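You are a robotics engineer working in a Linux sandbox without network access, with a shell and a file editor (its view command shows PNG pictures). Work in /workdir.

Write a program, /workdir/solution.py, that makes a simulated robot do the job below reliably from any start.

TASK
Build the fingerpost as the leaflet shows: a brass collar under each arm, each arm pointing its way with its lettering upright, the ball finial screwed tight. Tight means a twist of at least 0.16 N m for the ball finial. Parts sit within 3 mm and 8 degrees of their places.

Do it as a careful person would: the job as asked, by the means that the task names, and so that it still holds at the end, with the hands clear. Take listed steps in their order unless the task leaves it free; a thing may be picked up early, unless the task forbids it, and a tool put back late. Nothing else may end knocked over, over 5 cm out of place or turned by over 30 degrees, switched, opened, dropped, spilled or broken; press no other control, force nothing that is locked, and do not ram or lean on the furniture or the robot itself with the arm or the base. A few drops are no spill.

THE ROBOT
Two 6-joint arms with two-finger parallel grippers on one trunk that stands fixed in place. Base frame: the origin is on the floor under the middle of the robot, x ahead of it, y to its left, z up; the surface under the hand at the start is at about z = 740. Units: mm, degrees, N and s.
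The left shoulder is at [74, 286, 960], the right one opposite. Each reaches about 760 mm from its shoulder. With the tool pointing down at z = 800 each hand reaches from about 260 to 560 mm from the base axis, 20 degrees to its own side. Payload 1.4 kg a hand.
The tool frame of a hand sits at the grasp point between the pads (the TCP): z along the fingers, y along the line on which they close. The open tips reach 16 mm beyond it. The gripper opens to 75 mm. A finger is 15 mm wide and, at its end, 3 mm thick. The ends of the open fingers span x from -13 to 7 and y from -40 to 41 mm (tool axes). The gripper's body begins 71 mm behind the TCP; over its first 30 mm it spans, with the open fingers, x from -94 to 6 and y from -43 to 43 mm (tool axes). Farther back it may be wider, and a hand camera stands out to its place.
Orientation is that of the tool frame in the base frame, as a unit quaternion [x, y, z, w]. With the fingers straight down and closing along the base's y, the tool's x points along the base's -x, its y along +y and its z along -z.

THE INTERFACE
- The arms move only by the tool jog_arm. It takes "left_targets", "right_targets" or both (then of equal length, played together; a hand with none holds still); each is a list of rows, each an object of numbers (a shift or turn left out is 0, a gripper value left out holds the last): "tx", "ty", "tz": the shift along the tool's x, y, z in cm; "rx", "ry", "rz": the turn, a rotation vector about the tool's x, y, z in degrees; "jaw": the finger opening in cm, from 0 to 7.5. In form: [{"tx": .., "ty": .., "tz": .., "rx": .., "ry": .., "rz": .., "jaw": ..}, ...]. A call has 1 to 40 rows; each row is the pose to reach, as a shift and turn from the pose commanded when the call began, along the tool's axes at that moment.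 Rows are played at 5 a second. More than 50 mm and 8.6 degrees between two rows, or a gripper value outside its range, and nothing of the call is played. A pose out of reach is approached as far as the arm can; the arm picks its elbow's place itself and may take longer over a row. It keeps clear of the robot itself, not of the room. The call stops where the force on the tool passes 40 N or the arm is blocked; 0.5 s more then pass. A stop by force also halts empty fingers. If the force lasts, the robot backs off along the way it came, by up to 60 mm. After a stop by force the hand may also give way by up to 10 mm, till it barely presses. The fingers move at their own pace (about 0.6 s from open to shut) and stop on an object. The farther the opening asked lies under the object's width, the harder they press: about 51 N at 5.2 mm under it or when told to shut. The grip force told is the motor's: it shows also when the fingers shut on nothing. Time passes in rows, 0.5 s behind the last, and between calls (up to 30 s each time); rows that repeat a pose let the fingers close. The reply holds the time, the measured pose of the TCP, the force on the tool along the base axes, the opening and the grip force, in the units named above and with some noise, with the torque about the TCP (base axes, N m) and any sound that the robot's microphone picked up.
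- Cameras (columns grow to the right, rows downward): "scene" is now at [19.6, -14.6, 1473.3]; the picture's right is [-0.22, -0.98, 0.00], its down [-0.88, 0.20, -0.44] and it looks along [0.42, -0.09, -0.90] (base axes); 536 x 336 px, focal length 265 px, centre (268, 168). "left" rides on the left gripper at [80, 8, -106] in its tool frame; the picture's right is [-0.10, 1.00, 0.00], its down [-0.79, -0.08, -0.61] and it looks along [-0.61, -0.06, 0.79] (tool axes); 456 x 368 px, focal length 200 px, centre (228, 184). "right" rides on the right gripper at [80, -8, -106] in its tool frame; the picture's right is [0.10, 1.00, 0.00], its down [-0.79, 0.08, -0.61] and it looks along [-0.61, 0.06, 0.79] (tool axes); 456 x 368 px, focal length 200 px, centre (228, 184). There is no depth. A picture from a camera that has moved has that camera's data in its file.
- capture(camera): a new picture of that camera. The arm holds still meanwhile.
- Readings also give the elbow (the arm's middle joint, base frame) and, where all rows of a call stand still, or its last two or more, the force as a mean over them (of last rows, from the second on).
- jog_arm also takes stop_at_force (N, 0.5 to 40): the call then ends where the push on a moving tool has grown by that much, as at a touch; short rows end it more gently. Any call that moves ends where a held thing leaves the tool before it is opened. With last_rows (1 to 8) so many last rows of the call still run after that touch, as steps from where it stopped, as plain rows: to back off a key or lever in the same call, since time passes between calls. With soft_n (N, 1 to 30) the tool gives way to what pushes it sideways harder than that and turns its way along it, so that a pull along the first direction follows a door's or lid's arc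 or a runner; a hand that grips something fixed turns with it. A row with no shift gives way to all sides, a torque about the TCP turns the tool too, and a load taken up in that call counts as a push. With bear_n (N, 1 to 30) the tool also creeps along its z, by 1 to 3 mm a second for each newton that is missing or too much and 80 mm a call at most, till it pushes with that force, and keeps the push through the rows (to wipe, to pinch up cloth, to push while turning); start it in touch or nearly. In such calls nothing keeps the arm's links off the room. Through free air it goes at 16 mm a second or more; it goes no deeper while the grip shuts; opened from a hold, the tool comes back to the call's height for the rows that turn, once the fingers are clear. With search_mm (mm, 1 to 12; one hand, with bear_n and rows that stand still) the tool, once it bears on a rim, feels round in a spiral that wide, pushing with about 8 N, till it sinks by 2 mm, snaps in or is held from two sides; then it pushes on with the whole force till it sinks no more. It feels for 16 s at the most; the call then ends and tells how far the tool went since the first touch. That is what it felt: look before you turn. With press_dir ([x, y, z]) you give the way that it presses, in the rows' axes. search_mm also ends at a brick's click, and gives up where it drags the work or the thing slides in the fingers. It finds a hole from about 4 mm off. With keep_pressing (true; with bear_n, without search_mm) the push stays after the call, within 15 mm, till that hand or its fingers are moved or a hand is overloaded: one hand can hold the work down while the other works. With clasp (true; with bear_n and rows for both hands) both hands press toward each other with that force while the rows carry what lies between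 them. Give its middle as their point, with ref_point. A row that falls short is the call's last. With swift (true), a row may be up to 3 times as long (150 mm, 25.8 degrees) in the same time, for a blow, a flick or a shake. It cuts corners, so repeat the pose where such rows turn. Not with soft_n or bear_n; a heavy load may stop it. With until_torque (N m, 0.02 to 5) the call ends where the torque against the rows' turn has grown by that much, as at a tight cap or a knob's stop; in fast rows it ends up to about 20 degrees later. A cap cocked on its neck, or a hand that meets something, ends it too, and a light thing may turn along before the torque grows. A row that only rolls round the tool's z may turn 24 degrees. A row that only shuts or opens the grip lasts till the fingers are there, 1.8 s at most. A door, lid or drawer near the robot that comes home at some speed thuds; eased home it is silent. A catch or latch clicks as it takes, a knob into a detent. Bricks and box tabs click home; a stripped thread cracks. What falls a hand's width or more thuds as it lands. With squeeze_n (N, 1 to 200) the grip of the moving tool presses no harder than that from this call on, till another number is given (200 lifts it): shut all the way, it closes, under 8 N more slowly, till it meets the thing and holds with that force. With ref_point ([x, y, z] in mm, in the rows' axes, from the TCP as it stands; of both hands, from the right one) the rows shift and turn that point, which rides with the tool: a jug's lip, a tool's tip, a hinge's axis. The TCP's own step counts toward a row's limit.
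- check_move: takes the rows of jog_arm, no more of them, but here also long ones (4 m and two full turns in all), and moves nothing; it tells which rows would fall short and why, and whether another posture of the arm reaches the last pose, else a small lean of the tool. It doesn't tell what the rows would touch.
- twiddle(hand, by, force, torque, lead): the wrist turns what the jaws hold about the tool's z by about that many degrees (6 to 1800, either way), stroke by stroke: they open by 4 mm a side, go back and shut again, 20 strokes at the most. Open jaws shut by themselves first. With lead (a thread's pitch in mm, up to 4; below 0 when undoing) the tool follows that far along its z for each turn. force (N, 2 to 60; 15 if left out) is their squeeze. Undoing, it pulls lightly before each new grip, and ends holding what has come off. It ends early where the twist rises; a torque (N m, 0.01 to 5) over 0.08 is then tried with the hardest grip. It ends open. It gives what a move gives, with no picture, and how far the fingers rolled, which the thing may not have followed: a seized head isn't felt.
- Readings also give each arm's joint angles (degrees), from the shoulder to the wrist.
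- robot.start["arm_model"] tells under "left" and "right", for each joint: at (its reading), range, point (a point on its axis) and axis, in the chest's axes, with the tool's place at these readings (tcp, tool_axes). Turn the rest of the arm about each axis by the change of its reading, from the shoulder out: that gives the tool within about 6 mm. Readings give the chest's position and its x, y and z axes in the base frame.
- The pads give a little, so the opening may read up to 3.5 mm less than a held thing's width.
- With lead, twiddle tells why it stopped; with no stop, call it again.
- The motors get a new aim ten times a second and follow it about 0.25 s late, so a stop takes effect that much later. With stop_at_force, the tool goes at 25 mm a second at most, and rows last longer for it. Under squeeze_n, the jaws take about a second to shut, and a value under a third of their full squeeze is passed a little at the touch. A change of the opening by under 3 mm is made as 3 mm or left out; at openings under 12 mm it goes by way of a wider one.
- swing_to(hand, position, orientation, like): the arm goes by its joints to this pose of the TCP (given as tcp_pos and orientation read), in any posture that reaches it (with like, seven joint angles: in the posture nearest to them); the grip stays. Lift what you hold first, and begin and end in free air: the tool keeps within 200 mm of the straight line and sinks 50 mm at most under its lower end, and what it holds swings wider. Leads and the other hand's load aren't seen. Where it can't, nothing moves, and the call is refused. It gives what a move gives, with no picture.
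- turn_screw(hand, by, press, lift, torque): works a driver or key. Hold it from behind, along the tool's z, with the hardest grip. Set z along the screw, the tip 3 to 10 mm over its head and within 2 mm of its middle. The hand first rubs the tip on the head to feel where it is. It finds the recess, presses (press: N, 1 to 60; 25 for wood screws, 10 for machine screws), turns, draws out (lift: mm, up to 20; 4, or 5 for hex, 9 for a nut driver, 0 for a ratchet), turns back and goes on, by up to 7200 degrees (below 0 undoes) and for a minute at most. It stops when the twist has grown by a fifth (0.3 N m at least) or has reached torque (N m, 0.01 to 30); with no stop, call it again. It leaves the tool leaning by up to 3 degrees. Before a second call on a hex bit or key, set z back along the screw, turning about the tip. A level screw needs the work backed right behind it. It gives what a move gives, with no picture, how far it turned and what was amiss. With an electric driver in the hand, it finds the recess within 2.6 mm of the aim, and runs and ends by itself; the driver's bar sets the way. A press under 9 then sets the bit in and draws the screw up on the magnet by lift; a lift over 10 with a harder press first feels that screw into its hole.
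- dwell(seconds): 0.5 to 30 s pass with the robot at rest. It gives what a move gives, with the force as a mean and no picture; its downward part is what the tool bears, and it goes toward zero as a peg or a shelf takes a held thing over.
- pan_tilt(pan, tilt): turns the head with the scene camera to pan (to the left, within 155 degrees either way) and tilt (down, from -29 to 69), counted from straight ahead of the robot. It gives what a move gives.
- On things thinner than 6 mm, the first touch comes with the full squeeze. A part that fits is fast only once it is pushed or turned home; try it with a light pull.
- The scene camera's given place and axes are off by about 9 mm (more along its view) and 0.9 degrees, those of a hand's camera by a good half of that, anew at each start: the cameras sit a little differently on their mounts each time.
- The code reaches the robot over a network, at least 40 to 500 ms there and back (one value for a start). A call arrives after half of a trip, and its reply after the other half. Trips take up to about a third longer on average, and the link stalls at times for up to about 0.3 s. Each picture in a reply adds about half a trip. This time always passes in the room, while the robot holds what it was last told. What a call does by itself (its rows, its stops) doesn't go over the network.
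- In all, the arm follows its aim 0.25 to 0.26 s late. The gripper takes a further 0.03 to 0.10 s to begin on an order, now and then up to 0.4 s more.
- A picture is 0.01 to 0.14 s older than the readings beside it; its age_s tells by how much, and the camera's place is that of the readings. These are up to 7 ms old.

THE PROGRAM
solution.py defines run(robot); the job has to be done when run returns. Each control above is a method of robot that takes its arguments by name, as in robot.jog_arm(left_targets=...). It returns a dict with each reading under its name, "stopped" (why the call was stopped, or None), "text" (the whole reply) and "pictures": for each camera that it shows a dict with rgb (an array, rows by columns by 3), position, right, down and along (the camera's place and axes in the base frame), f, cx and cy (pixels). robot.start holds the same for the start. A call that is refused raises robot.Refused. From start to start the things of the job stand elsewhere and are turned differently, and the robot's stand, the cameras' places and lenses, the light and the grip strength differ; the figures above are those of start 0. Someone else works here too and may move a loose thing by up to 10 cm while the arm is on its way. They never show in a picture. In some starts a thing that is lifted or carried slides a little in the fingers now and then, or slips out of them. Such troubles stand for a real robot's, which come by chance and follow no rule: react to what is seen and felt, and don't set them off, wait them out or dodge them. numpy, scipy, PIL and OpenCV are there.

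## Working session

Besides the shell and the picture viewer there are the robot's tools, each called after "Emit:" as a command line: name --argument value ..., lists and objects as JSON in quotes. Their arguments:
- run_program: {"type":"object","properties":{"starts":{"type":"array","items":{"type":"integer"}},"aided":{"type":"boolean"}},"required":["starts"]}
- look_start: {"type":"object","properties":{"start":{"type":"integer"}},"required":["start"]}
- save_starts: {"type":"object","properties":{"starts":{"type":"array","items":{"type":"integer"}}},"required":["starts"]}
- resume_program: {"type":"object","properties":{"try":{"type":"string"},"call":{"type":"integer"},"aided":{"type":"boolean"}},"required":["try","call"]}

Start 0 reads:
time: 0.0
left_tcp_pos: [268.9, 45.9, 966.0]
left_orientation: [0.001, 1.0, -0.004, -0.001]
left_contact_force: [-1.0, 0.2, -0.1]
left_moment: [0.01, -0.03, -0.01]
left_gripper_width: 75.0
left_finger_force: 0.1
left_joint angles: [45.0, 18.9, 0.0, 85.6, 75.3, 89.7, 44.9]
left_elbow: [135.1, 225.1, 1210.1]
right_tcp_pos: [360.6, -228.3, 965.4]
right_orientation: [0.0, 1.0, 0.002, -0.002]
right_contact_force: [-0.3, 0.2, -0.2]
right_moment: [0.02, 0.01, -0.01]
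right_gripper_width: 75.0
right_finger_force: 0.1
right_joint angles: [11.6, 17.7, 0.0, 87.4, 75.0, 89.8, 11.6]
right_elbow: [157.9, -280.0, 1212.1]
chest position: [-0.1, -0.0, 960.2]
chest axes: [[1.0, 0.0, 0.0], [0.0, 1.0, 0.0], [0.0, 0.0, 1.0]]
head pan, tilt: [-12.6, 64.2]
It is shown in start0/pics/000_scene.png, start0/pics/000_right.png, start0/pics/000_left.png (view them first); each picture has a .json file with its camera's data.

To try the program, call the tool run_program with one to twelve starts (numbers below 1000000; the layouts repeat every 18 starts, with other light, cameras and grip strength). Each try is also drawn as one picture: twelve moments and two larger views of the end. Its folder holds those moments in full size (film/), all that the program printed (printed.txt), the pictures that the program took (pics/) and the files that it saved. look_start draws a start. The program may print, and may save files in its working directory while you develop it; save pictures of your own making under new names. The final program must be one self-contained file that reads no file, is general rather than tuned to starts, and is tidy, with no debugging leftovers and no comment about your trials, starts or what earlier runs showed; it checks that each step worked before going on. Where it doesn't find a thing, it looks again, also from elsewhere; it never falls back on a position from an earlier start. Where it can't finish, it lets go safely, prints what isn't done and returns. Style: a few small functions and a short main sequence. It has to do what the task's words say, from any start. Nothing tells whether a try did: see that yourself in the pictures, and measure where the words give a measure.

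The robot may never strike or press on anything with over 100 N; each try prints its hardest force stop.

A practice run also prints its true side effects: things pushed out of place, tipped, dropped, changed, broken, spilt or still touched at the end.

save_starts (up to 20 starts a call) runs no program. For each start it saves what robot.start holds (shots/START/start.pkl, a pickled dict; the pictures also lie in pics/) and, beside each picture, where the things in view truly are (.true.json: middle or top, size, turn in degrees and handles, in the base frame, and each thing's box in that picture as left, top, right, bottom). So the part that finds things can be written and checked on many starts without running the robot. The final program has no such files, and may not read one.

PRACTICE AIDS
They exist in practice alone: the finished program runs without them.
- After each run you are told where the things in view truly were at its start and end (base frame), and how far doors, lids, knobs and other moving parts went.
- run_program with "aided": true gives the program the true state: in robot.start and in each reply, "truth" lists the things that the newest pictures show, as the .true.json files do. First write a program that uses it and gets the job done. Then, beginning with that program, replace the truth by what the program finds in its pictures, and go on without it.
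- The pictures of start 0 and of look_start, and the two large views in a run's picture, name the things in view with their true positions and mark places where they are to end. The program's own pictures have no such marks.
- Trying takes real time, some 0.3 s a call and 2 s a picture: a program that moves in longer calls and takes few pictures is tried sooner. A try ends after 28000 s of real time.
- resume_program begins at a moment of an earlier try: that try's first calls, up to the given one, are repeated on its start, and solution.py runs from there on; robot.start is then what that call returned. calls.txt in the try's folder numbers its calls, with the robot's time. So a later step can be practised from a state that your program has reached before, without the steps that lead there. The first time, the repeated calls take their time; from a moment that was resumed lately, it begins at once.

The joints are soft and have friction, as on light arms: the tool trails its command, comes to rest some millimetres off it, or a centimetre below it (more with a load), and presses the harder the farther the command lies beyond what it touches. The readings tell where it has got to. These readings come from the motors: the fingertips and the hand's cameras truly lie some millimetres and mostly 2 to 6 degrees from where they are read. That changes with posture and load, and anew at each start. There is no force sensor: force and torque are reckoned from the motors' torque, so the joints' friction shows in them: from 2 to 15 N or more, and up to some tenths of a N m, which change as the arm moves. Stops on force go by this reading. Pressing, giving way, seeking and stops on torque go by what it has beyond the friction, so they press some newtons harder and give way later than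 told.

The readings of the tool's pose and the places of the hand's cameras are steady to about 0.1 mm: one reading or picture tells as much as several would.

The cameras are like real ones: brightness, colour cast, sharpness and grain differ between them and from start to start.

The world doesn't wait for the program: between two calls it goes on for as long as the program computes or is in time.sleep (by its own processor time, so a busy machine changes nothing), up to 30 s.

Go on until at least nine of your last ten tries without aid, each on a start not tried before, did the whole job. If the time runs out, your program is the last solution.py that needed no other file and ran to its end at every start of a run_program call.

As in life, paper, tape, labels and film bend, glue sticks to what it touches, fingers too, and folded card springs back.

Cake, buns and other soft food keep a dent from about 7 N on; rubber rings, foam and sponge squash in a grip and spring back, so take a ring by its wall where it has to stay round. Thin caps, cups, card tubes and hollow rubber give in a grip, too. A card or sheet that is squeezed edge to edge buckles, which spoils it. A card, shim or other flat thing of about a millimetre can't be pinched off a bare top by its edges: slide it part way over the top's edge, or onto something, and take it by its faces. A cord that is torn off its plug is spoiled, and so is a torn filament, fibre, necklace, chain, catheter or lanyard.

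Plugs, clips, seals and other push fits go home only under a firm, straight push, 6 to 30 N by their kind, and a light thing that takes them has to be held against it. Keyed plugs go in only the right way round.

```bash
cd /workdir; ls -laR . | head -60; cat start0/pics/*.json; nproc; free -g
```

```text
.:
total 16
drwxr-xr-x  4 agent agent 4096 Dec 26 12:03 .
drwxr-xr-x 22 root  root  4096 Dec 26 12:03 ..
drwxr-xr-x  2 agent agent 4096 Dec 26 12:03 pics
drwxr-xr-x  3 agent agent 4096 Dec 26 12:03 start0

./pics:
total 8
drwxr-xr-x 2 agent agent 4096 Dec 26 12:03 .
drwxr-xr-x 4 agent agent 4096 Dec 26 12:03 ..

./start0:
total 12
drwxr-xr-x 3 agent agent 4096 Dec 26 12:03 .
drwxr-xr-x 4 agent agent 4096 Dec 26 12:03 ..
drwxr-xr-x 2 agent agent 4096 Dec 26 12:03 pics

./start0/pics:
total 808
drwxr-xr-x 2 agent agent   4096 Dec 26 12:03 .
drwxr-xr-x 3 agent agent   4096 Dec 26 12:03 ..
-rw-r--r-- 1 agent agent    195 Jan  1  1970 000_left.json
-rw-r--r-- 1 agent agent 253619 Jan  1  1970 000_left.png
-rw-r--r-- 1 agent agent    197 Jan  1  1970 000_right.json
-rw-r--r-- 1 agent agent 246314 Jan  1  1970 000_right.png
-rw-r--r-- 1 agent agent    195 Jan  1  1970 000_scene.json
-rw-r--r-- 1 agent agent 301131 Jan  1  1970 000_scene.png
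{"position": [190.3, 54.9, 1072.2], "right": [0.0996, 0.995, -0.0045], "down": [0.7875, -0.076, 0.6117], "along": [0.6082, -0.0645, -0.7911], "f": 200.4, "cx": 228.0, "cy": 184.0, "age_s": 0.046}{"position": [280.4, -236.6, 1071.6], "right": [-0.0972, 0.9952, 0.0055], "down": [0.7884, 0.0737, 0.6107], "along": [0.6074, 0.0636, -0.7919], "f": 200.4, "cx": 228.0, "cy": 184.0, "age_s": 0.012}{"position": [19.6, -14.6, 1473.3], "right": [-0.2178, -0.976, 0.0], "down": [-0.8787, 0.1961, -0.4352], "along": [0.4247, -0.0948, -0.9003], "f": 265.2, "cx": 268.0, "cy": 168.0, "age_s": 0.026}2
               total        used        free      shared  buff/cache   available
Mem:               3           0           3           0           0           3
Swap:              0           0           0
```

View /workdir/start0/pics/000_scene.png

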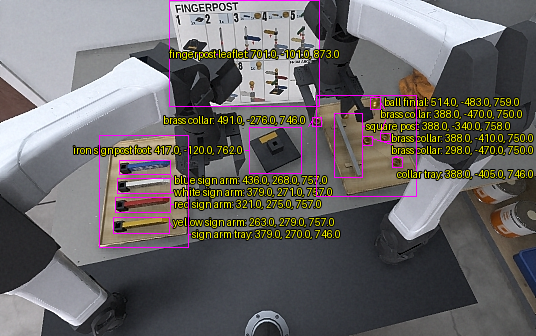

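View /workdir/start0/pics/000_right.png

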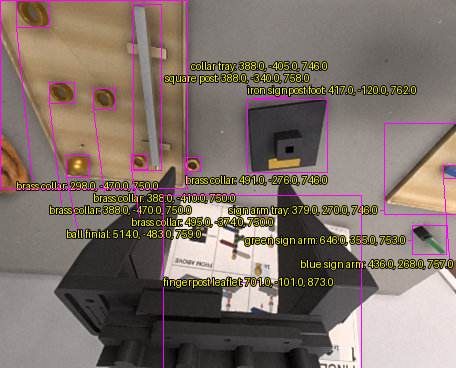

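View /workdir/start0/pics/000_left.png

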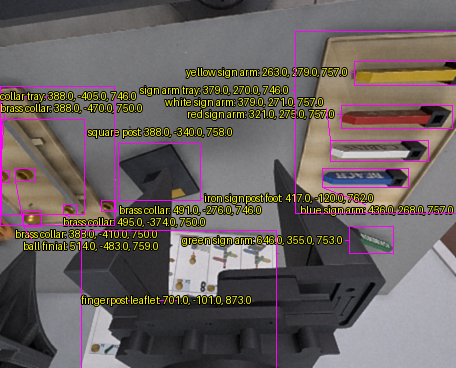

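Emit:
save_starts --starts '[0,1,2,3,4,5,6,7,8,9,10,11,12,13,14,15,16,17]'

```text
shots/0: start.pkl, pics/000_scene.true.json, pics/000_right.true.json, pics/000_left.true.json
shots/1: start.pkl, pics/000_scene.true.json, pics/000_right.true.json, pics/000_left.true.json
shots/2: start.pkl, pics/000_scene.true.json, pics/000_right.true.json, pics/000_left.true.json
shots/3: start.pkl, pics/000_scene.true.json, pics/000_right.true.json, pics/000_left.true.json
shots/4: start.pkl, pics/000_scene.true.json, pics/000_right.true.json, pics/000_left.true.json
shots/5: start.pkl, pics/000_scene.true.json, pics/000_right.true.json, pics/000_left.true.json
shots/6: start.pkl, pics/000_scene.true.json, pics/000_right.true.json, pics/000_left.true.json
shots/7: start.pkl, pics/000_scene.true.json, pics/000_right.true.json, pics/000_left.true.json
shots/8: start.pkl, pics/000_scene.true.json, pics/000_right.true.json, pics/000_left.true.json
shots/9: start.pkl, pics/000_scene.true.json, pics/000_right.true.json, pics/000_left.true.json
shots/10: start.pkl, pics/000_scene.true.json, pics/000_right.true.json, pics/000_left.true.json
shots/11: start.pkl, pics/000_scene.true.json, pics/000_right.true.json, pics/000_left.true.json
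shots/12: start.pkl, pics/000_scene.true.json, pics/000_right.true.json, pics/000_left.true.json
shots/13: start.pkl, pics/000_scene.true.json, pics/000_right.true.json, pics/000_left.true.json
shots/14: start.pkl, pics/000_scene.true.json, pics/000_right.true.json, pics/000_left.true.json
shots/15: start.pkl, pics/000_scene.true.json, pics/000_right.true.json, pics/000_left.true.json
shots/16: start.pkl, pics/000_scene.true.json, pics/000_right.true.json, pics/000_left.true.json
shots/17: start.pkl, pics/000_scene.true.json, pics/000_right.true.json, pics/000_left.true.json
```

Emit:
look_start --start 1

```text
time: 0.0
left_tcp_pos: [281.7, 178.9, 1008.1]
left_orientation: [0.0, 1.0, -0.003, 0.0]
left_contact_force: [-0.6, -0.1, 0.1]
left_moment: [-0.01, 0.01, 0.0]
left_gripper_width: 74.9
left_finger_force: 0.0
left_joint angles: [24.4, 4.5, 0.0, 93.5, 81.9, 89.8, 24.3]
left_elbow: [97.0, 283.1, 1223.0]
right_tcp_pos: [315.1, -107.7, 986.1]
right_orientation: [-0.003, 1.0, 0.003, -0.001]
right_contact_force: [0.4, -1.2, -0.3]
right_moment: [0.01, 0.0, 0.02]
right_gripper_width: 74.9
right_finger_force: 0.1
right_joint angles: [32.6, 18.5, 0.0, 81.6, 79.8, 89.7, 32.4]
right_elbow: [147.0, -244.0, 1210.0]
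chest position: [-0.1, 0.0, 960.0]
chest axes: [[1.0, 0.0, 0.0], [0.0, 1.0, 0.0], [0.0, 0.0, 1.0]]
head pan, tilt: [2.5, 60.2]
pictures: runs/002_start1/pics/000_scene.png, runs/002_start1/pics/000_right.png, runs/002_start1/pics/000_left.png
```

```bash
cd /workdir; ls -R shots/0 runs; for c in scene left right; do cat shots/0/pics/000_$c.true.json; echo; done; python -c "
import pickle
d=pickle.load(open('shots/0/start.pkl','rb'))
for k,v in d.items():
    if k!='pictures': print(k,':',v)
print({k:{kk:(vv if kk!='rgb' else vv.shape) for kk,vv in v.items()} for k,v in d['pictures'].items()})
"; python -V; pip list 2>/dev/null
```

```text
runs:
002_start1

runs/002_start1:
pics

runs/002_start1/pics:
000_left.json
000_left.png
000_right.json
000_right.png
000_scene.json
000_scene.png

shots/0:
pics
start.pkl

shots/0/pics:
000_left.json
000_left.png
000_left.true.json
000_right.json
000_right.png
000_right.true.json
000_scene.json
000_scene.png
000_scene.true.json
{"time_s": 0.0, "things": [{"name": "iron signpost foot", "centre": [417.0, -120.0, 762.0], "size": [120.0, 120.0, 44.0], "yaw": 105.0, "tilt": 0, "foot_top_z": [740.0, 784.0], "box": [249, 127, 301, 173]}, {"name": "square post", "centre": [388.0, -340.0, 758.0], "size": [12.0, 12.0, 230.0], "yaw": 90.0, "tilt": 90, "foot_top_z": [752.0, 764.0], "box": [334, 113, 362, 177]}, {"name": "brass collar", "centre": [491.0, -276.0, 746.0], "size": [26.0, 26.0, 12.0], "yaw": 131.0, "tilt": 0, "foot_top_z": [740.0, 752.0], "box": [312, 117, 321, 126]}, {"name": "blue sign arm", "centre": [436.0, 268.0, 757.0], "size": [142.0, 24.0, 26.0], "yaw": -94.0, "tilt": 0, "foot_top_z": [744.0, 770.0], "box": [119, 160, 170, 174]}, {"name": "brass collar", "centre": [298.0, -470.0, 750.0], "size": [26.0, 26.0, 12.0], "yaw": 90.0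, "tilt": 0, "foot_top_z": [744.0, 756.0], "box": [392, 157, 402, 167]}, {"name": "yellow sign arm", "centre": [263.0, 279.0, 757.0], "size": [142.0, 24.0, 26.0], "yaw": -94.0, "tilt": 0, "foot_top_z": [744.0, 770.0], "box": [113, 217, 169, 233]}, {"name": "brass collar", "centre": [388.0, -410.0, 750.0], "size": [26.0, 26.0, 12.0], "yaw": 90.0, "tilt": 0, "foot_top_z": [744.0, 756.0], "box": [362, 136, 372, 145]}, {"name": "green sign arm", "centre": [646.0, 355.0, 753.0], "size": [142.0, 24.0, 26.0], "yaw": 60.0, "tilt": 0, "foot_top_z": [740.0, 766.0]}, {"name": "brass collar", "centre": [388.0, -470.0, 750.0], "size": [26.0, 26.0, 12.0], "yaw": 90.0, "tilt": 0, "foot_top_z": [744.0, 756.0], "box": [380, 133, 390, 141]}, {"name": "red sign arm", "centre": [321.0, 275.0, 757.0], "size": [142.0, 24.0, 26.0], "yaw": -94.0, "tilt": 0, "foot_top_z": [744.0, 770.0], "box": [115, 197, 170, 212]}, {"name": "brass collar", "centre": [495.0, -374.0, 750.0], "size": [26.0, 26.0, 12.0], "yaw": -175.0, "tilt": 0, "foot_top_z": [744.0, 756.0]}, {"name": "white sign arm", "centre": [379.0, 271.0, 757.0], "size": [142.0, 24.0, 26.0], "yaw": -94.0, "tilt": 0, "foot_top_z": [744.0, 770.0], "box": [117, 178, 170, 193]}, {"name": "ball finial", "centre": [514.0, -483.0, 759.0], "size": [32.0, 32.0, 42.0], "yaw": 48.0, "tilt": 80, "foot_top_z": [734.0, 783.0], "box": [370, 97, 380, 109]}, {"name": "collar tray", "centre": [388.0, -405.0, 746.0], "size": [230.0, 320.0, 13.0], "yaw": -90.0, "tilt": 0, "foot_top_z": [740.0, 753.0], "box": [316, 95, 416, 196]}, {"name": "sign arm tray", "centre": [379.0, 270.0, 746.0], "size": [230.0, 320.0, 13.0], "yaw": -94.0, "tilt": 0, "foot_top_z": [740.0, 753.0], "box": [99, 135, 188, 247]}, {"name": "fingerpost leaflet", "centre": [701.0, -101.0, 873.0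], "size": [420.0, 193.0, 265.0], "yaw": -98.0, "tilt": 0, "foot_top_z": [740.0, 1005.0], "box": [169, 0, 319, 106]}]}
{"time_s": 0.0, "things": [{"name": "iron signpost foot", "centre": [417.0, -120.0, 762.0], "size": [120.0, 120.0, 44.0], "yaw": 105.0, "tilt": 0, "foot_top_z": [740.0, 784.0], "box": [118, 143, 200, 200]}, {"name": "square post", "centre": [388.0, -340.0, 758.0], "size": [12.0, 12.0, 230.0], "yaw": 90.0, "tilt": 90, "foot_top_z": [752.0, 764.0], "box": [1, 119, 84, 214]}, {"name": "brass collar", "centre": [491.0, -276.0, 746.0], "size": [26.0, 26.0, 12.0], "yaw": 131.0, "tilt": 0, "foot_top_z": [740.0, 752.0], "box": [101, 200, 115, 211]}, {"name": "blue sign arm", "centre": [436.0, 268.0, 757.0], "size": [142.0, 24.0, 26.0], "yaw": -94.0, "tilt": 0, "foot_top_z": [744.0, 770.0], "box": [322, 168, 408, 187]}, {"name": "brass collar", "centre": [298.0, -470.0, 750.0], "size": [26.0, 26.0, 12.0], "yaw": 90.0, "tilt": 0, "foot_top_z": [744.0, 756.0]}, {"name": "yellow sign arm", "centre": [263.0, 279.0, 757.0], "size": [142.0, 24.0, 26.0], "yaw": -94.0, "tilt": 0, "foot_top_z": [744.0, 770.0], "box": [354, 61, 456, 85]}, {"name": "brass collar", "centre": [388.0, -410.0, 750.0], "size": [26.0, 26.0, 12.0], "yaw": 90.0, "tilt": 0, "foot_top_z": [744.0, 756.0], "box": [15, 168, 34, 181]}, {"name": "green sign arm", "centre": [646.0, 355.0, 753.0], "size": [142.0, 24.0, 26.0], "yaw": 60.0, "tilt": 0, "foot_top_z": [740.0, 766.0], "box": [349, 226, 393, 253]}, {"name": "brass collar", "centre": [388.0, -470.0, 750.0], "size": [26.0, 26.0, 12.0], "yaw": 90.0, "tilt": 0, "foot_top_z": [744.0, 756.0], "box": [0, 170, 9, 182]}, {"name": "red sign arm", "centre": [321.0, 275.0, 757.0], "size": [142.0, 24.0, 26.0], "yaw": -94.0, "tilt": 0, "foot_top_z": [744.0, 770.0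], "box": [341, 105, 452, 128]}, {"name": "brass collar", "centre": [495.0, -374.0, 750.0], "size": [26.0, 26.0, 12.0], "yaw": -175.0, "tilt": 0, "foot_top_z": [744.0, 756.0], "box": [63, 204, 76, 214]}, {"name": "white sign arm", "centre": [379.0, 271.0, 757.0], "size": [142.0, 24.0, 26.0], "yaw": -94.0, "tilt": 0, "foot_top_z": [744.0, 770.0], "box": [330, 140, 428, 161]}, {"name": "ball finial", "centre": [514.0, -483.0, 759.0], "size": [32.0, 32.0, 42.0], "yaw": 48.0, "tilt": 80, "foot_top_z": [734.0, 783.0], "box": [23, 211, 41, 226]}, {"name": "collar tray", "centre": [388.0, -405.0, 746.0], "size": [230.0, 320.0, 13.0], "yaw": -90.0, "tilt": 0, "foot_top_z": [740.0, 753.0], "box": [0, 86, 114, 225]}, {"name": "sign arm tray", "centre": [379.0, 270.0, 746.0], "size": [230.0, 320.0, 13.0], "yaw": -94.0, "tilt": 0, "foot_top_z": [740.0, 753.0], "box": [295, 31, 456, 213]}, {"name": "fingerpost leaflet", "centre": [701.0, -101.0, 873.0], "size": [420.0, 193.0, 265.0], "yaw": -98.0, "tilt": 0, "foot_top_z": [740.0, 1005.0], "box": [81, 230, 276, 368]}]}
{"time_s": 0.0, "things": [{"name": "iron signpost foot", "centre": [417.0, -120.0, 762.0], "size": [120.0, 120.0, 44.0], "yaw": 105.0, "tilt": 0, "foot_top_z": [740.0, 784.0], "box": [247, 99, 327, 172]}, {"name": "square post", "centre": [388.0, -340.0, 758.0], "size": [12.0, 12.0, 230.0], "yaw": 90.0, "tilt": 90, "foot_top_z": [752.0, 764.0], "box": [133, 4, 161, 170]}, {"name": "brass collar", "centre": [491.0, -276.0, 746.0], "size": [26.0, 26.0, 12.0], "yaw": 131.0, "tilt": 0, "foot_top_z": [740.0, 752.0], "box": [185, 157, 200, 171]}, {"name": "blue sign arm", "centre": [436.0, 268.0, 757.0], "size": [142.0, 24.0, 26.0], "yaw": -94.0, "tilt": 0, "foot_top_z": [744.0, 770.0], "box": [443, 165, 456, 178]}, {"name":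 "brass collar", "centre": [298.0, -470.0, 750.0], "size": [26.0, 26.0, 12.0], "yaw": 90.0, "tilt": 0, "foot_top_z": [744.0, 756.0], "box": [16, 0, 49, 27]}, {"name": "yellow sign arm", "centre": [263.0, 279.0, 757.0], "size": [142.0, 24.0, 26.0], "yaw": -94.0, "tilt": 0, "foot_top_z": [744.0, 770.0]}, {"name": "brass collar", "centre": [388.0, -410.0, 750.0], "size": [26.0, 26.0, 12.0], "yaw": 90.0, "tilt": 0, "foot_top_z": [744.0, 756.0], "box": [93, 88, 115, 109]}, {"name": "green sign arm", "centre": [646.0, 355.0, 753.0], "size": [142.0, 24.0, 26.0], "yaw": 60.0, "tilt": 0, "foot_top_z": [740.0, 766.0], "box": [412, 225, 446, 254]}, {"name": "brass collar", "centre": [388.0, -470.0, 750.0], "size": [26.0, 26.0, 12.0], "yaw": 90.0, "tilt": 0, "foot_top_z": [744.0, 756.0], "box": [49, 82, 74, 103]}, {"name": "red sign arm", "centre": [321.0, 275.0, 757.0], "size": [142.0, 24.0, 26.0], "yaw": -94.0, "tilt": 0, "foot_top_z": [744.0, 770.0]}, {"name": "brass collar", "centre": [495.0, -374.0, 750.0], "size": [26.0, 26.0, 12.0], "yaw": -175.0, "tilt": 0, "foot_top_z": [744.0, 756.0], "box": [131, 154, 147, 169]}, {"name": "white sign arm", "centre": [379.0, 271.0, 757.0], "size": [142.0, 24.0, 26.0], "yaw": -94.0, "tilt": 0, "foot_top_z": [744.0, 770.0]}, {"name": "ball finial", "centre": [514.0, -483.0, 759.0], "size": [32.0, 32.0, 42.0], "yaw": 48.0, "tilt": 80, "foot_top_z": [734.0, 783.0], "box": [66, 155, 89, 177]}, {"name": "collar tray", "centre": [388.0, -405.0, 746.0], "size": [230.0, 320.0, 13.0], "yaw": -90.0, "tilt": 0, "foot_top_z": [740.0, 753.0], "box": [0, 0, 187, 188]}, {"name": "sign arm tray", "centre": [379.0, 270.0, 746.0], "size": [230.0, 320.0, 13.0], "yaw": -94.0, "tilt": 0, "foot_top_z": [740.0, 753.0], "box": [384, 123, 456, 214]}, {"name": "fingerpost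 leaflet", "centre": [701.0, -101.0, 873.0], "size": [420.0, 193.0, 265.0], "yaw": -98.0, "tilt": 0, "foot_top_z": [740.0, 1005.0], "box": [163, 195, 361, 368]}]}
stopped : None
text : time: 0.0
left_tcp_pos: [268.9, 45.9, 966.0]
left_orientation: [0.001, 1.0, -0.004, -0.001]
left_contact_force: [-1.0, 0.2, -0.1]
left_moment: [0.01, -0.03, -0.01]
left_gripper_width: 75.0
left_finger_force: 0.1
left_joint angles: [45.0, 18.9, 0.0, 85.6, 75.3, 89.7, 44.9]
left_elbow: [135.1, 225.1, 1210.1]
right_tcp_pos: [360.6, -228.3, 965.4]
right_orientation: [0.0, 1.0, 0.002, -0.002]
right_contact_force: [-0.3, 0.2, -0.2]
right_moment: [0.02, 0.01, -0.01]
right_gripper_width: 75.0
right_finger_force: 0.1
right_joint angles: [11.6, 17.7, 0.0, 87.4, 75.0, 89.8, 11.6]
right_elbow: [157.9, -280.0, 1212.1]
chest position: [-0.1, -0.0, 960.2]
chest axes: [[1.0, 0.0, 0.0], [0.0, 1.0, 0.0], [0.0, 0.0, 1.0]]
head pan, tilt: [-12.6, 64.2]
time : 0.0
left_tcp_pos : [268.9, 45.9, 966.0]
left_orientation : [0.001, 1.0, -0.004, -0.001]
left_contact_force : [-1.0, 0.2, -0.1]
left_moment : [0.01, -0.03, -0.01]
left_gripper_width : 75.0
left_finger_force : 0.1
left_joint angles : [45.0, 18.9, 0.0, 85.6, 75.3, 89.7, 44.9]
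left_elbow : [135.1, 225.1, 1210.1]
right_tcp_pos : [360.6, -228.3, 965.4]
right_orientation : [0.0, 1.0, 0.002, -0.002]
right_contact_force : [-0.3, 0.2, -0.2]
right_moment : [0.02, 0.01, -0.01]
right_gripper_width : 75.0
right_finger_force : 0.1
right_joint angles : [11.6, 17.7, 0.0, 87.4, 75.0, 89.8, 11.6]
right_elbow : [157.9, -280.0, 1212.1]
chest position : [-0.1, -0.0, 960.2]
chest axes : [[1.0, 0.0, 0.0], [0.0, 1.0, 0.0], [0.0, 0.0, 1.0]]
head pan, tilt : [-12.6, 64.2]
arm_model : {'left': {'at': [45.0, 18.92, 0.0, 85.62, 75.27, 89.69, 44.88], 'range': [[-148.0, 173.0], [-88.0, 118.0], [0.0, 0.0], [2.0, 175.0], [-88.0, 88.0], [2.0, 178.0], [-118.0, 118.0]], 'point': [[60.0, 300.0, -40.9], [74.1, 285.8, 0.0], [74.1, 285.8, 0.0], [134.6, 225.3, 249.7], [313.0, 47.0, 246.3], [341.1, 18.9, 172.4], [313.1, 46.6, 137.0]], 'axis': [[0.0, 0.0, -1.0], [0.7071, 0.7071, 0.0], [0.0, 0.0, 0.0], [0.7071, 0.7071, 0.0], [0.7071, 0.7071, 0.0], [0.7071, -0.7071, 0.0032], [0.0015, 0.0061, 1.0]], 'slides': [False, False, False, False, False, False, False], 'tcp': [268.9, 45.9, 6.1], 'tool_axes': [[-1.0, 0.0022, 0.0015], [0.0022, 1.0, -0.0061], [-0.0015, -0.0061, -1.0]]}, 'right': {'at': [11.65, 17.66, 0.0, 87.45, 75.0, 89.77, 11.65], 'range': [[-148.0, 173.0], [-88.0, 118.0], [0.0, 0.0], [2.0, 175.0], [-88.0, 88.0], [2.0, 178.0], [-118.0, 118.0]], 'point': [[60.0, -300.0, -40.9], [79.6, -295.9, 0.0], [79.6, -295.9, 0.0], [158.0, -279.8, 251.6], [405.0, -228.9, 245.6], [443.6, -220.9, 171.5], [404.8, -228.8, 136.3]], 'axis': [[0.0, 0.0, 1.0], [-0.2019, 0.9794, 0.0], [0.0, 0.0, 0.0], [-0.2019, 0.9794, 0.0], [-0.2019, 0.9794, 0.0], [-0.9794, -0.2019, 0.002], [-0.0028, 0.0036, -1.0]], 'slides': [False, False, False, False, False, False, False], 'tcp': [360.4, -228.3, 5.4], 'tool_axes':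 [[-1.0, 0.0, 0.0028], [0.0, 1.0, 0.0036], [-0.0028, 0.0036, -1.0]]}}
{'scene': {'position': array([  19.6,  -14.6, 1473.3]), 'right': array([-0.2178, -0.976 ,  0.    ]), 'down': array([-0.8787,  0.1961, -0.4352]), 'along': array([ 0.4247, -0.0948, -0.9003]), 'f': 265.2, 'cx': 268.0, 'cy': 168.0, 'age_s': 0.026, 'rgb': (336, 536, 3)}, 'right': {'position': array([ 280.4, -236.6, 1071.6]), 'right': array([-0.0972,  0.9952,  0.0055]), 'down': array([0.7884, 0.0737, 0.6107]), 'along': array([ 0.6074,  0.0636, -0.7919]), 'f': 200.4, 'cx': 228.0, 'cy': 184.0, 'age_s': 0.012, 'rgb': (368, 456, 3)}, 'left': {'position': array([ 190.3,   54.9, 1072.2]), 'right': array([ 0.0996,  0.995 , -0.0045]), 'down': array([ 0.7875, -0.076 ,  0.6117]), 'along': array([ 0.6082, -0.0645, -0.7911]), 'f': 200.4, 'cx': 228.0, 'cy': 184.0, 'age_s': 0.046, 'rgb': (368, 456, 3)}}
Python 3.13.15
```

View /workdir/runs/002_start1/pics/000_scene.png

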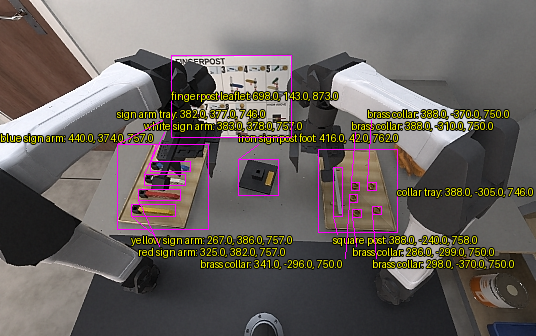

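```bash
cd /workdir; mkdir -p dev; cat > dev/lay.py <<'E'
import json,pickle,numpy as np,cv2
for s in range(18):
    seen={}
    for c in ['scene','left','right']:
        for t in json.load(open(f'shots/{s}/pics/000_{c}.true.json'))['things']:
            seen[(t['name'],tuple(t['centre']))]=t
    print('== start',s)
    for k,t in sorted(seen.items()):
        print('  ',t['name'],t['centre'],t['size'],'yaw',t['yaw'],'tilt',t['tilt'],{k:v for k,v in t.items() if k not in('name','centre','size','yaw','tilt','box','foot_top_z')} or '')
ims=[pickle.load(open(f'shots/{s}/start.pkl','rb'))['pictures']['scene']['rgb'] for s in range(18)]
for j in range(2):
    m=np.vstack([np.hstack(ims[j*9+i*3:j*9+i*3+3]) for i in range(3)])
    cv2.imwrite(f'dev/m{j}.png',m[...,::-1])
E
python dev/lay.py | sed 's/\.0//g; s/\[142, 24, 26\]//; s/\[26, 26, 12\]//; s/ tilt 0//; s/sign arm//; s/brass //' | awk '/==/{printf "\n%s\n",$0;next}{printf "%s;",$0}' | sed 's/  */ /g'
```

```text
== start 0
 ball finial [514, -483, 759] [32, 32, 42] yaw 48 tilt 80 ; blue [436, 268, 757] yaw -94 ; collar [298, -470, 750] yaw 90 ; collar [388, -470, 750] yaw 90 ; collar [388, -410, 750] yaw 90 ; collar [491, -276, 746] yaw 131 ; collar [495, -374, 750] yaw -175 ; collar tray [388, -405, 746] [230, 320, 13] yaw -90 ; fingerpost leaflet [701, -101, 873] [420, 193, 265] yaw -98 ; green [646, 355, 753] yaw 60 ; iron signpost foot [417, -120, 762] [120, 120, 44] yaw 105 ; red [321, 275, 757] yaw -94 ; tray [379, 270, 746] [230, 320, 13] yaw -94 ; square post [388, -340, 758] [12, 12, 230] yaw 90 tilt 90 ; white [379, 271, 757] yaw -94 ; yellow [263, 279, 757] yaw -94 ;
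== start 1
 ball finial [660, -219, 755] [32, 32, 42] yaw -79 tilt 82 ; blue [440, 374, 757] yaw -94 ; collar [286, -299, 750] yaw 2 ; collar [298, -370, 750] yaw 90 ; collar [341, -296, 750] yaw -21 ; collar [388, -370, 750] yaw 90 ; collar [388, -310, 750] yaw 90 ; collar tray [388, -305, 746] [230, 320, 13] yaw -90 ; fingerpost leaflet [698, 143, 873] [420, 193, 265] yaw -87 ; green [503, 343, 757] yaw 95 ; iron signpost foot [416, 42, 762] [120, 120, 44] yaw -14 ; red [325, 382, 757] yaw -94 ; tray [382, 377, 746] [230, 320, 13] yaw -94 ; square post [388, -240, 758] [12, 12, 230] yaw 90 tilt 90 ; white [383, 378, 757] yaw -94 ; yellow [267, 386, 757] yaw -94 ;
== start 2
 ball finial [521, -472, 759] [32, 32, 42] yaw -109 tilt 82 ; blue [446, 266, 757] yaw -90 ; collar [297, -469, 750] yaw 90 ; collar [386, -408, 750] yaw 90 ; collar [387, -468, 750] yaw 90 ; collar [402, -232, 746] yaw 48 ; collar [483, -226, 746] yaw 138 ; collar tray [386, -403, 746] [230, 320, 13] yaw -90 ; fingerpost leaflet [721, -193, 873] [420, 193, 265] yaw -88 ; green [623, 299, 753] yaw -64 ; iron signpost foot [470, -65, 762] [120, 120, 44] yaw 48 ; red [330, 266, 757] yaw -90 ; tray [388, 265, 746] [230, 320, 13] yaw -90 ; square post [386, -338, 758] [12, 12, 230] yaw 90 tilt 90 ; white [388, 266, 757] yaw -90 ; yellow [272, 266, 757] yaw -90 ;
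== start 3
 ball finial [627, -440, 759] [32, 32, 42] yaw 85 tilt 82 ; blue [537, 346, 757] yaw -89 ; collar [398, -420, 750] yaw 90 ; collar [403, -134, 746] yaw 63 ; collar [488, -420, 750] yaw 90 ; collar [488, -360, 750] yaw 90 ; collar [631, -177, 746] yaw 46 ; collar tray [488, -355, 746] [230, 320, 13] yaw -90 ; iron signpost foot [513, -17, 762] [120, 120, 44] yaw 157 ; red [421, 344, 757] yaw -89 ; tray [479, 344, 746] [230, 320, 13] yaw -89 ; square post [488, -290, 758] [12, 12, 230] yaw 90 tilt 90 ; white [479, 345, 757] yaw -89 ; yellow [363, 343, 757] yaw -89 ;
== start 4
 ball finial [571, -445, 759] [32, 32, 42] yaw -1 tilt 82 ; blue [500, 346, 757] yaw -87 ; collar [348, -420, 750] yaw 90 ; collar [438, -420, 750] yaw 90 ; collar [438, -360, 750] yaw 90 ; collar [438, -193, 746] yaw -146 ; collar [507, -142, 746] yaw -21 ; collar tray [438, -355, 746] [230, 320, 13] yaw -90 ; green [625, 165, 753] yaw -108 ; iron signpost foot [441, 95, 762] [120, 120, 44] yaw 28 ;Traceback (most recent call last):
  File "/workdir/dev/lay.py", line 9, in <module>
    print('  ',t['name'],t['centre'],t['size'],'yaw',t['yaw'],'tilt',t['tilt'],{k:v for k,v in t.items() if k not in('name','centre','size','yaw','tilt','box','foot_top_z')} or '')
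                                     ~^^^^^^^^
KeyError: 'size'
```

View /workdir/dev/m0.png

```text
The path /workdir/dev/m0.png does not exist. Please provide a valid path.
```

View /workdir/dev/m1.png

```text
The path /workdir/dev/m1.png does not exist. Please provide a valid path.
```

```bash
cd /workdir; sed -i "s/t\['size'\],'yaw',t\['yaw'\],'tilt',t\['tilt'\]/t.get('size'),'yaw',t.get('yaw'),'tilt',t.get('tilt')/" dev/lay.py
python dev/lay.py | sed 's/\.0//g; s/\[142, 24, 26\]//; s/\[26, 26, 12\]//; s/ tilt 0//; s/sign arm//; s/brass //; s/\[230, 320, 13\]//; s/\[420, 193, 265\]//; s/\[120, 120, 44\]//; s/\[12, 12, 230\]//; s/\[32, 32, 42\]//; s/yaw //; s/fingerpost //; s/iron signpost //' | awk '/==/{printf "\n%s\n",$0;next}{printf "%s;",$0}' | sed 's/  */ /g; s/, /,/g' | tail -n +10
```

```text
== start 4
 ball finial [571,-445,759] -1 tilt 82 ; blue [500,346,757] -87 ; collar [348,-420,750] 90 ; collar [438,-420,750] 90 ; collar [438,-360,750] 90 ; collar [438,-193,746] -146 ; collar [507,-142,746] -21 ; collar tray [438,-355,746] -90 ; green [625,165,753] -108 ; foot [441,95,762] 28 ; orange t-shirt [597,-640,775] None None tilt None {'corners': [[488,-572,744],[569,-740,746],[699,-703,747],[635,-555,750]],'top_z': 867,'own_corners': [[516,-635,742],[592,-617,741],[613,-738,741],[536,-567,743]],'lies_open': 0.17,'neck': [689,-693,742]}; red [384,341,757] -87 ; tray [442,342,746] -87 ; square post [438,-290,758] 90 tilt 90 ; white [442,343,757] -87 ; yellow [326,338,757] -87 ;
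== start 5
 ball finial [579,-346,755] -10 tilt 80 ; blue [445,369,757] -90 ; collar [298,-370,750] 90 ; collar [321,-320,750] -163 ; collar [388,-370,750] 90 ; collar [388,-310,750] 90 ; collar [543,-173,746] -5 ; collar tray [388,-305,746] -90 ; green [552,235,753] -151 ; foot [446,21,762] 11 ; orange t-shirt [547,-590,775] None None tilt None {'corners': [[438,-522,744],[519,-690,746],[649,-653,747],[585,-505,750]],'top_z': 867,'own_corners': [[466,-585,742],[542,-567,741],[563,-688,741],[486,-517,743]],'lies_open': 0.17,'neck': [639,-643,742]}; red [329,370,757] -90 ; tray [387,369,746] -90 ; square post [388,-240,758] 90 tilt 90 ; white [387,370,757] -90 ; yellow [271,371,757] -90 ;
== start 6
 ball finial [758,-323,755] -173 tilt 82 ; blue [541,231,757] -90 ; collar [393,-456,750] 88 ; collar [483,-460,750] 88 ; collar [485,-400,750] 88 ; collar [594,-388,750] 105 ; collar tray [485,-395,746] -92 ; green [742,229,753] 26 ; foot [520,-58,762] -103 ; red [425,230,757] -90 ; tray [483,229,746] -90 ; square post [488,-330,758] 88 tilt 90 ; white [483,230,757] -90 ; yellow [367,229,757] -90 ;
== start 7
 ball finial [570,-392,759] 131 tilt 82 ; blue [496,366,757] -90 ; collar [348,-370,750] 90 ; collar [438,-370,750] 90 ; collar [438,-310,750] 90 ; collar [450,-175,746] -75 ; collar [540,-176,746] -134 ; collar tray [438,-305,746] -90 ; green [729,277,753] -18 ; foot [479,17,762] -26 ; orange t-shirt [597,-590,775] None None tilt None {'corners': [[488,-522,744],[569,-690,746],[699,-653,747],[635,-505,750]],'top_z': 867,'own_corners': [[516,-585,742],[592,-567,741],[613,-688,741],[536,-517,743]],'lies_open': 0.17,'neck': [689,-643,742]}; red [380,366,757] -90 ; tray [438,365,746] -90 ; square post [438,-240,758] 90 tilt 90 ; white [438,366,757] -90 ; yellow [322,366,757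] -90 ;
== start 8
 ball finial [582,-270,755] -104 tilt 82 ; blue [441,302,757] -91 ; collar [292,-325,750] -99 ; collar [298,-420,750] 90 ; collar [388,-420,750] 90 ; collar [388,-360,750] 90 ; collar [461,-185,746] -161 ; collar tray [388,-355,746] -90 ; green [674,285,753] 26 ; foot [442,-6,762] 86 ; red [325,305,757] -91 ; tray [383,302,746] -91 ; square post [388,-290,758] 90 tilt 90 ; white [383,303,757] -91 ; yellow [267,306,757] -91 ;
== start 9
 blue [546,316,757] -90 ; collar [398,-420,750] 90 ; collar [488,-420,750] 90 ; collar [488,-360,750] 90 ; collar [551,-167,746] 91 ; collar [632,-220,746] 49 ; collar tray [488,-355,746] -90 ; green [748,354,753] 26 ; foot [512,-38,762] -53 ; red [430,316,757] -90 ; tray [488,315,746] -90 ; square post [488,-290,758] 90 tilt 90 ; white [488,316,757] -90 ; yellow [372,316,757] -90 ;
== start 10
 ball finial [752,-253,755] 130 tilt 82 ; blue [496,316,757] -90 ; collar [334,-258,750] -92 ; collar [348,-420,750] 90 ; collar [438,-420,750] 90 ; collar [438,-360,750] 90 ; collar [457,-183,746] -90 ; collar tray [438,-355,746] -90 ; green [744,393,753] 9 ; foot [374,92,762] -58 ; orange t-shirt [597,-640,775] None None tilt None {'corners': [[489,-572,744],[569,-740,746],[700,-703,747],[636,-555,750]],'top_z': 867,'own_corners': [[517,-635,742],[592,-617,741],[614,-738,741],[537,-567,743]],'lies_open': 0.17,'neck': [689,-692,742]}; red [380,316,757] -90 ; tray [438,315,746] -90 ; square post [438,-290,758] 90 tilt 90 ; white [438,316,757] -90 ; yellow [322,316,757] -90 ;
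== start 11
 blue [539,354,757] -90 ; collar [398,-370,750] 90 ; collar [452,-123,746] -76 ; collar [488,-370,750] 90 ; collar [488,-310,750] 90 ; collar [636,-172,746] -22 ; collar tray [488,-305,746] -90 ; green [638,213,753] -136 ; foot [523,-6,762] 142 ; red [423,355,757] -90 ; tray [481,354,746] -90 ; square post [488,-240,758] 90 tilt 90 ; white [481,355,757] -90 ; yellow [365,355,757] -90 ;
== start 12
 ball finial [690,-183,755] 97 tilt 82 ; blue [550,430,757] -85 ; collar [398,-320,750] 90 ; collar [402,-52,746] 146 ; collar [485,-95,746] -48 ; collar [488,-320,750] 90 ; collar [488,-260,750] 90 ; collar tray [488,-255,746] -90 ; green [608,436,757] -85 ; foot [586,40,762] 62 ; orange t-shirt [647,-540,775] None None tilt None {'corners': [[539,-472,744],[619,-640,746],[750,-603,747],[686,-455,750]],'top_z': 867,'own_corners': [[567,-535,742],[642,-517,741],[664,-638,741],[586,-467,743]],'lies_open': 0.17,'neck': [739,-592,742]}; red [435,419,757] -85 ; tray [492,424,746] -85 ; square post [488,-190,758] 90 tilt 90 ; white [492,425,757] -85 ; yellow [377,414,757] -85 ;
== start 13
 ball finial [627,-343,759] 177 tilt 82 ; blue [541,387,757] -86 ; collar [398,-320,750] 90 ; collar [464,-85,746] 17 ; collar [488,-320,750] 90 ; collar [488,-260,750] 90 ; collar [560,-229,750] -68 ; collar tray [488,-255,746] -90 ; green [643,510,753] 136 ; foot [533,153,762] 133 ; orange t-shirt [647,-540,775] None None tilt None {'corners': [[539,-472,744],[619,-640,746],[750,-603,747],[686,-455,750]],'top_z': 867,'own_corners': [[567,-535,742],[642,-517,741],[664,-638,741],[586,-467,743]],'lies_open': 0.17,'neck': [739,-592,742]}; red [426,378,757] -86 ; tray [484,382,746] -86 ; square post [488,-190,758] 90 tilt 90 ; white [484,383,757] -86 ; yellow [368,374,757] -86 ;
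== start 14
 ball finial [642,-279,759] -87 tilt 82 ; blue [537,436,757] -90 ; collar [420,-317,750] 94 ; collar [506,-251,750] 94 ; collar [510,-311,750] 94 ; collar [513,-57,746] -13 ; collar [643,-163,750] 171 ; collar tray [505,-246,746] -86 ; green [738,338,753] -107 ; foot [527,150,762] -87 ; orange t-shirt [647,-540,775] None None tilt None {'corners': [[539,-472,744],[619,-640,746],[750,-603,747],[686,-455,750]],'top_z': 867,'own_corners': [[567,-535,742],[642,-517,741],[664,-638,741],[586,-467,743]],'lies_open': 0.17,'neck': [739,-592,742]}; red [421,436,757] -90 ; tray [479,435,746] -90 ; square post [501,-181,758] 94 tilt 90 ; white [479,436,757] -90 ; yellow [363,436,757] -90 ;
== start 15
 ball finial [672,-166,755] 60 tilt 82 ; blue [497,422,757] -94 ; collar [346,-331,750] 91 ; collar [373,-269,750] -99 ; collar [374,-80,746] -28 ; collar [435,-270,750] 91 ; collar [436,-330,750] 91 ; collar tray [435,-265,746] -89 ; green [696,544,753] 102 ; foot [515,24,762] 177 ; red [382,430,757] -94 ; tray [440,425,746] -94 ; square post [435,-200,758] 91 tilt 90 ; white [440,426,757] -94 ; yellow [324,434,757] -94 ;
== start 16
 ball finial [594,-341,759] 44 tilt 82 ; blue [490,409,757] -101 ; collar [334,-37,746] 78 ; collar [369,-328,750] 93 ; collar [456,-263,750] 93 ; collar [459,-323,750] 93 ; collar [537,-105,746] 95 ; collar tray [456,-258,746] -87 ; green [562,380,757] 75 ; foot [462,-4,762] -12 ; red [376,432,757] -101 ; tray [433,419,746] -101 ; square post [452,-193,758] 93 tilt 90 ; white [433,420,757] -101 ; yellow [319,443,757] -101 ;
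== start 17
 ball finial [635,-312,755] -44 tilt 82 ; blue [494,268,757] -89 ; collar [348,-470,750] 90 ; collar [430,-193,746] 77 ; collar [438,-470,750] 90 ; collar [438,-410,750] 90 ; collar [511,-184,746] -153 ; collar tray [438,-405,746] -90 ; green [632,131,753] -95 ; foot [529,-65,762] 49 ; red [378,266,757] -89 ; tray [436,266,746] -89 ; square post [438,-340,758] 90 tilt 90 ; white [436,267,757] -89 ; yellow [320,265,757] -89 ;
```

View /workdir/dev/m0.png

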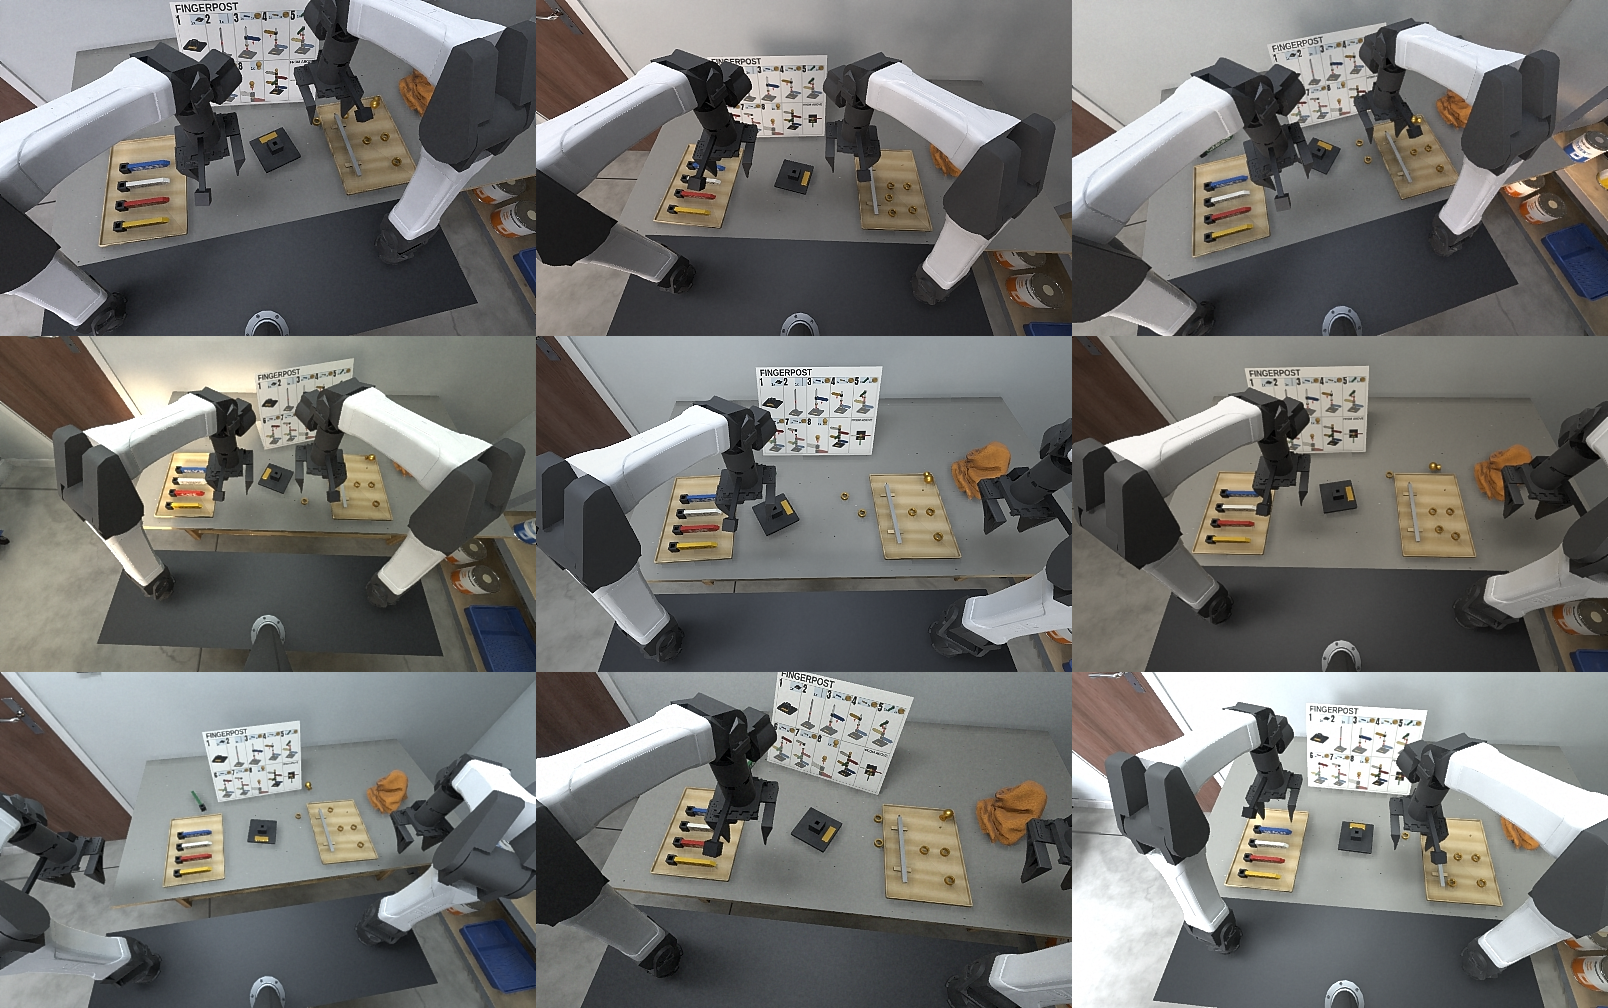

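View /workdir/dev/m1.png

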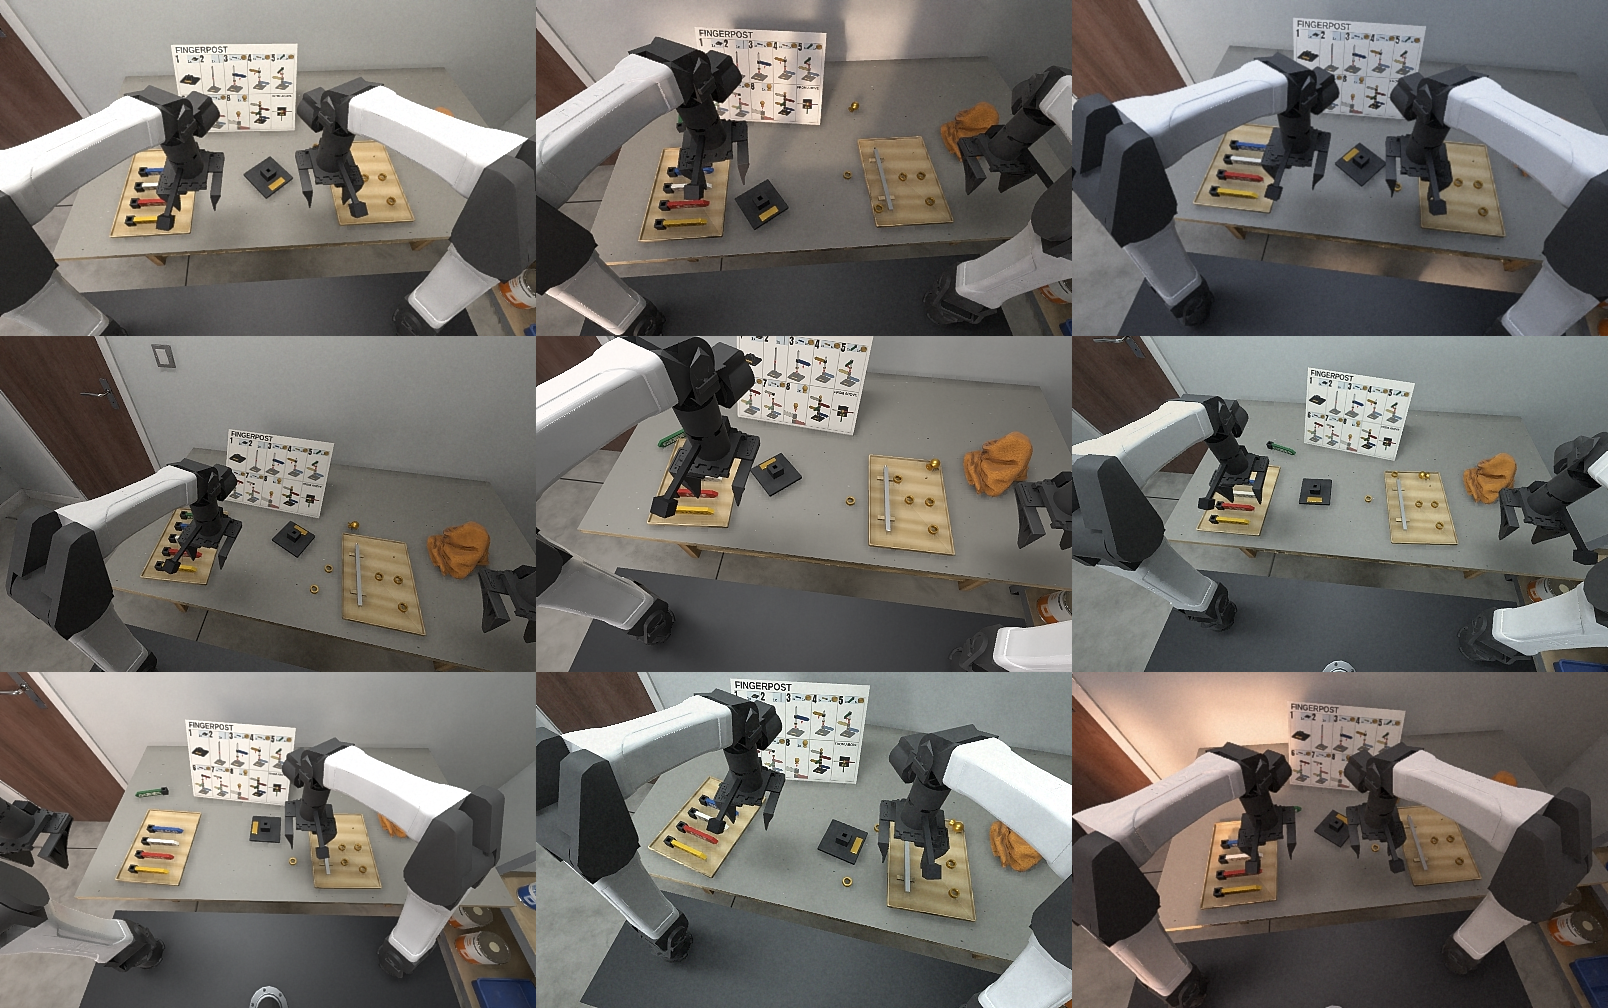

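```bash
cd /workdir; cat > solution.py <<'E'
import numpy as np, os, pickle
from scipy.spatial.transform import Rotation as Rot
DOWN=np.diag([-1.,1,-1])
def Rz(a): return Rot.from_euler('z',a,degrees=True).as_matrix()
def Ry(a): return Rot.from_euler('y',a,degrees=True).as_matrix()
def run(robot):
    print(os.getcwd(), os.listdir('.'), [k for k in dir(robot) if not k.startswith('_')])
    print(robot.start.keys())
    def go(h,p,R):
        try:
            r=robot.swing_to(hand=h,position=[float(v) for v in p],orientation=Rot.from_matrix(R).as_quat().tolist())
            print(r['text'], r.keys(), list(r.get('pictures',{})))
        except robot.Refused as e:
            print('refused',e)
    go('left',[300,380,1000],DOWN)
    r=robot.capture(camera='scene'); print(r['text'], r.keys())
    for y in (-190,-100,-20):
      for z,x in ((960,640),(870,600)):
        go('right',[x,y,z],Ry(-50)@DOWN)
        robot.capture(camera='right')
    r=robot.jog_arm(right_targets=[{'tz':-3}]); print(r['text'], r.keys(), list(r.get('pictures',{})))
    go('right',[350,-400,1000],DOWN)
    robot.pan_tilt(pan=-8,tilt=42)
    robot.capture(camera='scene')
E
```

```text
(no output)
```

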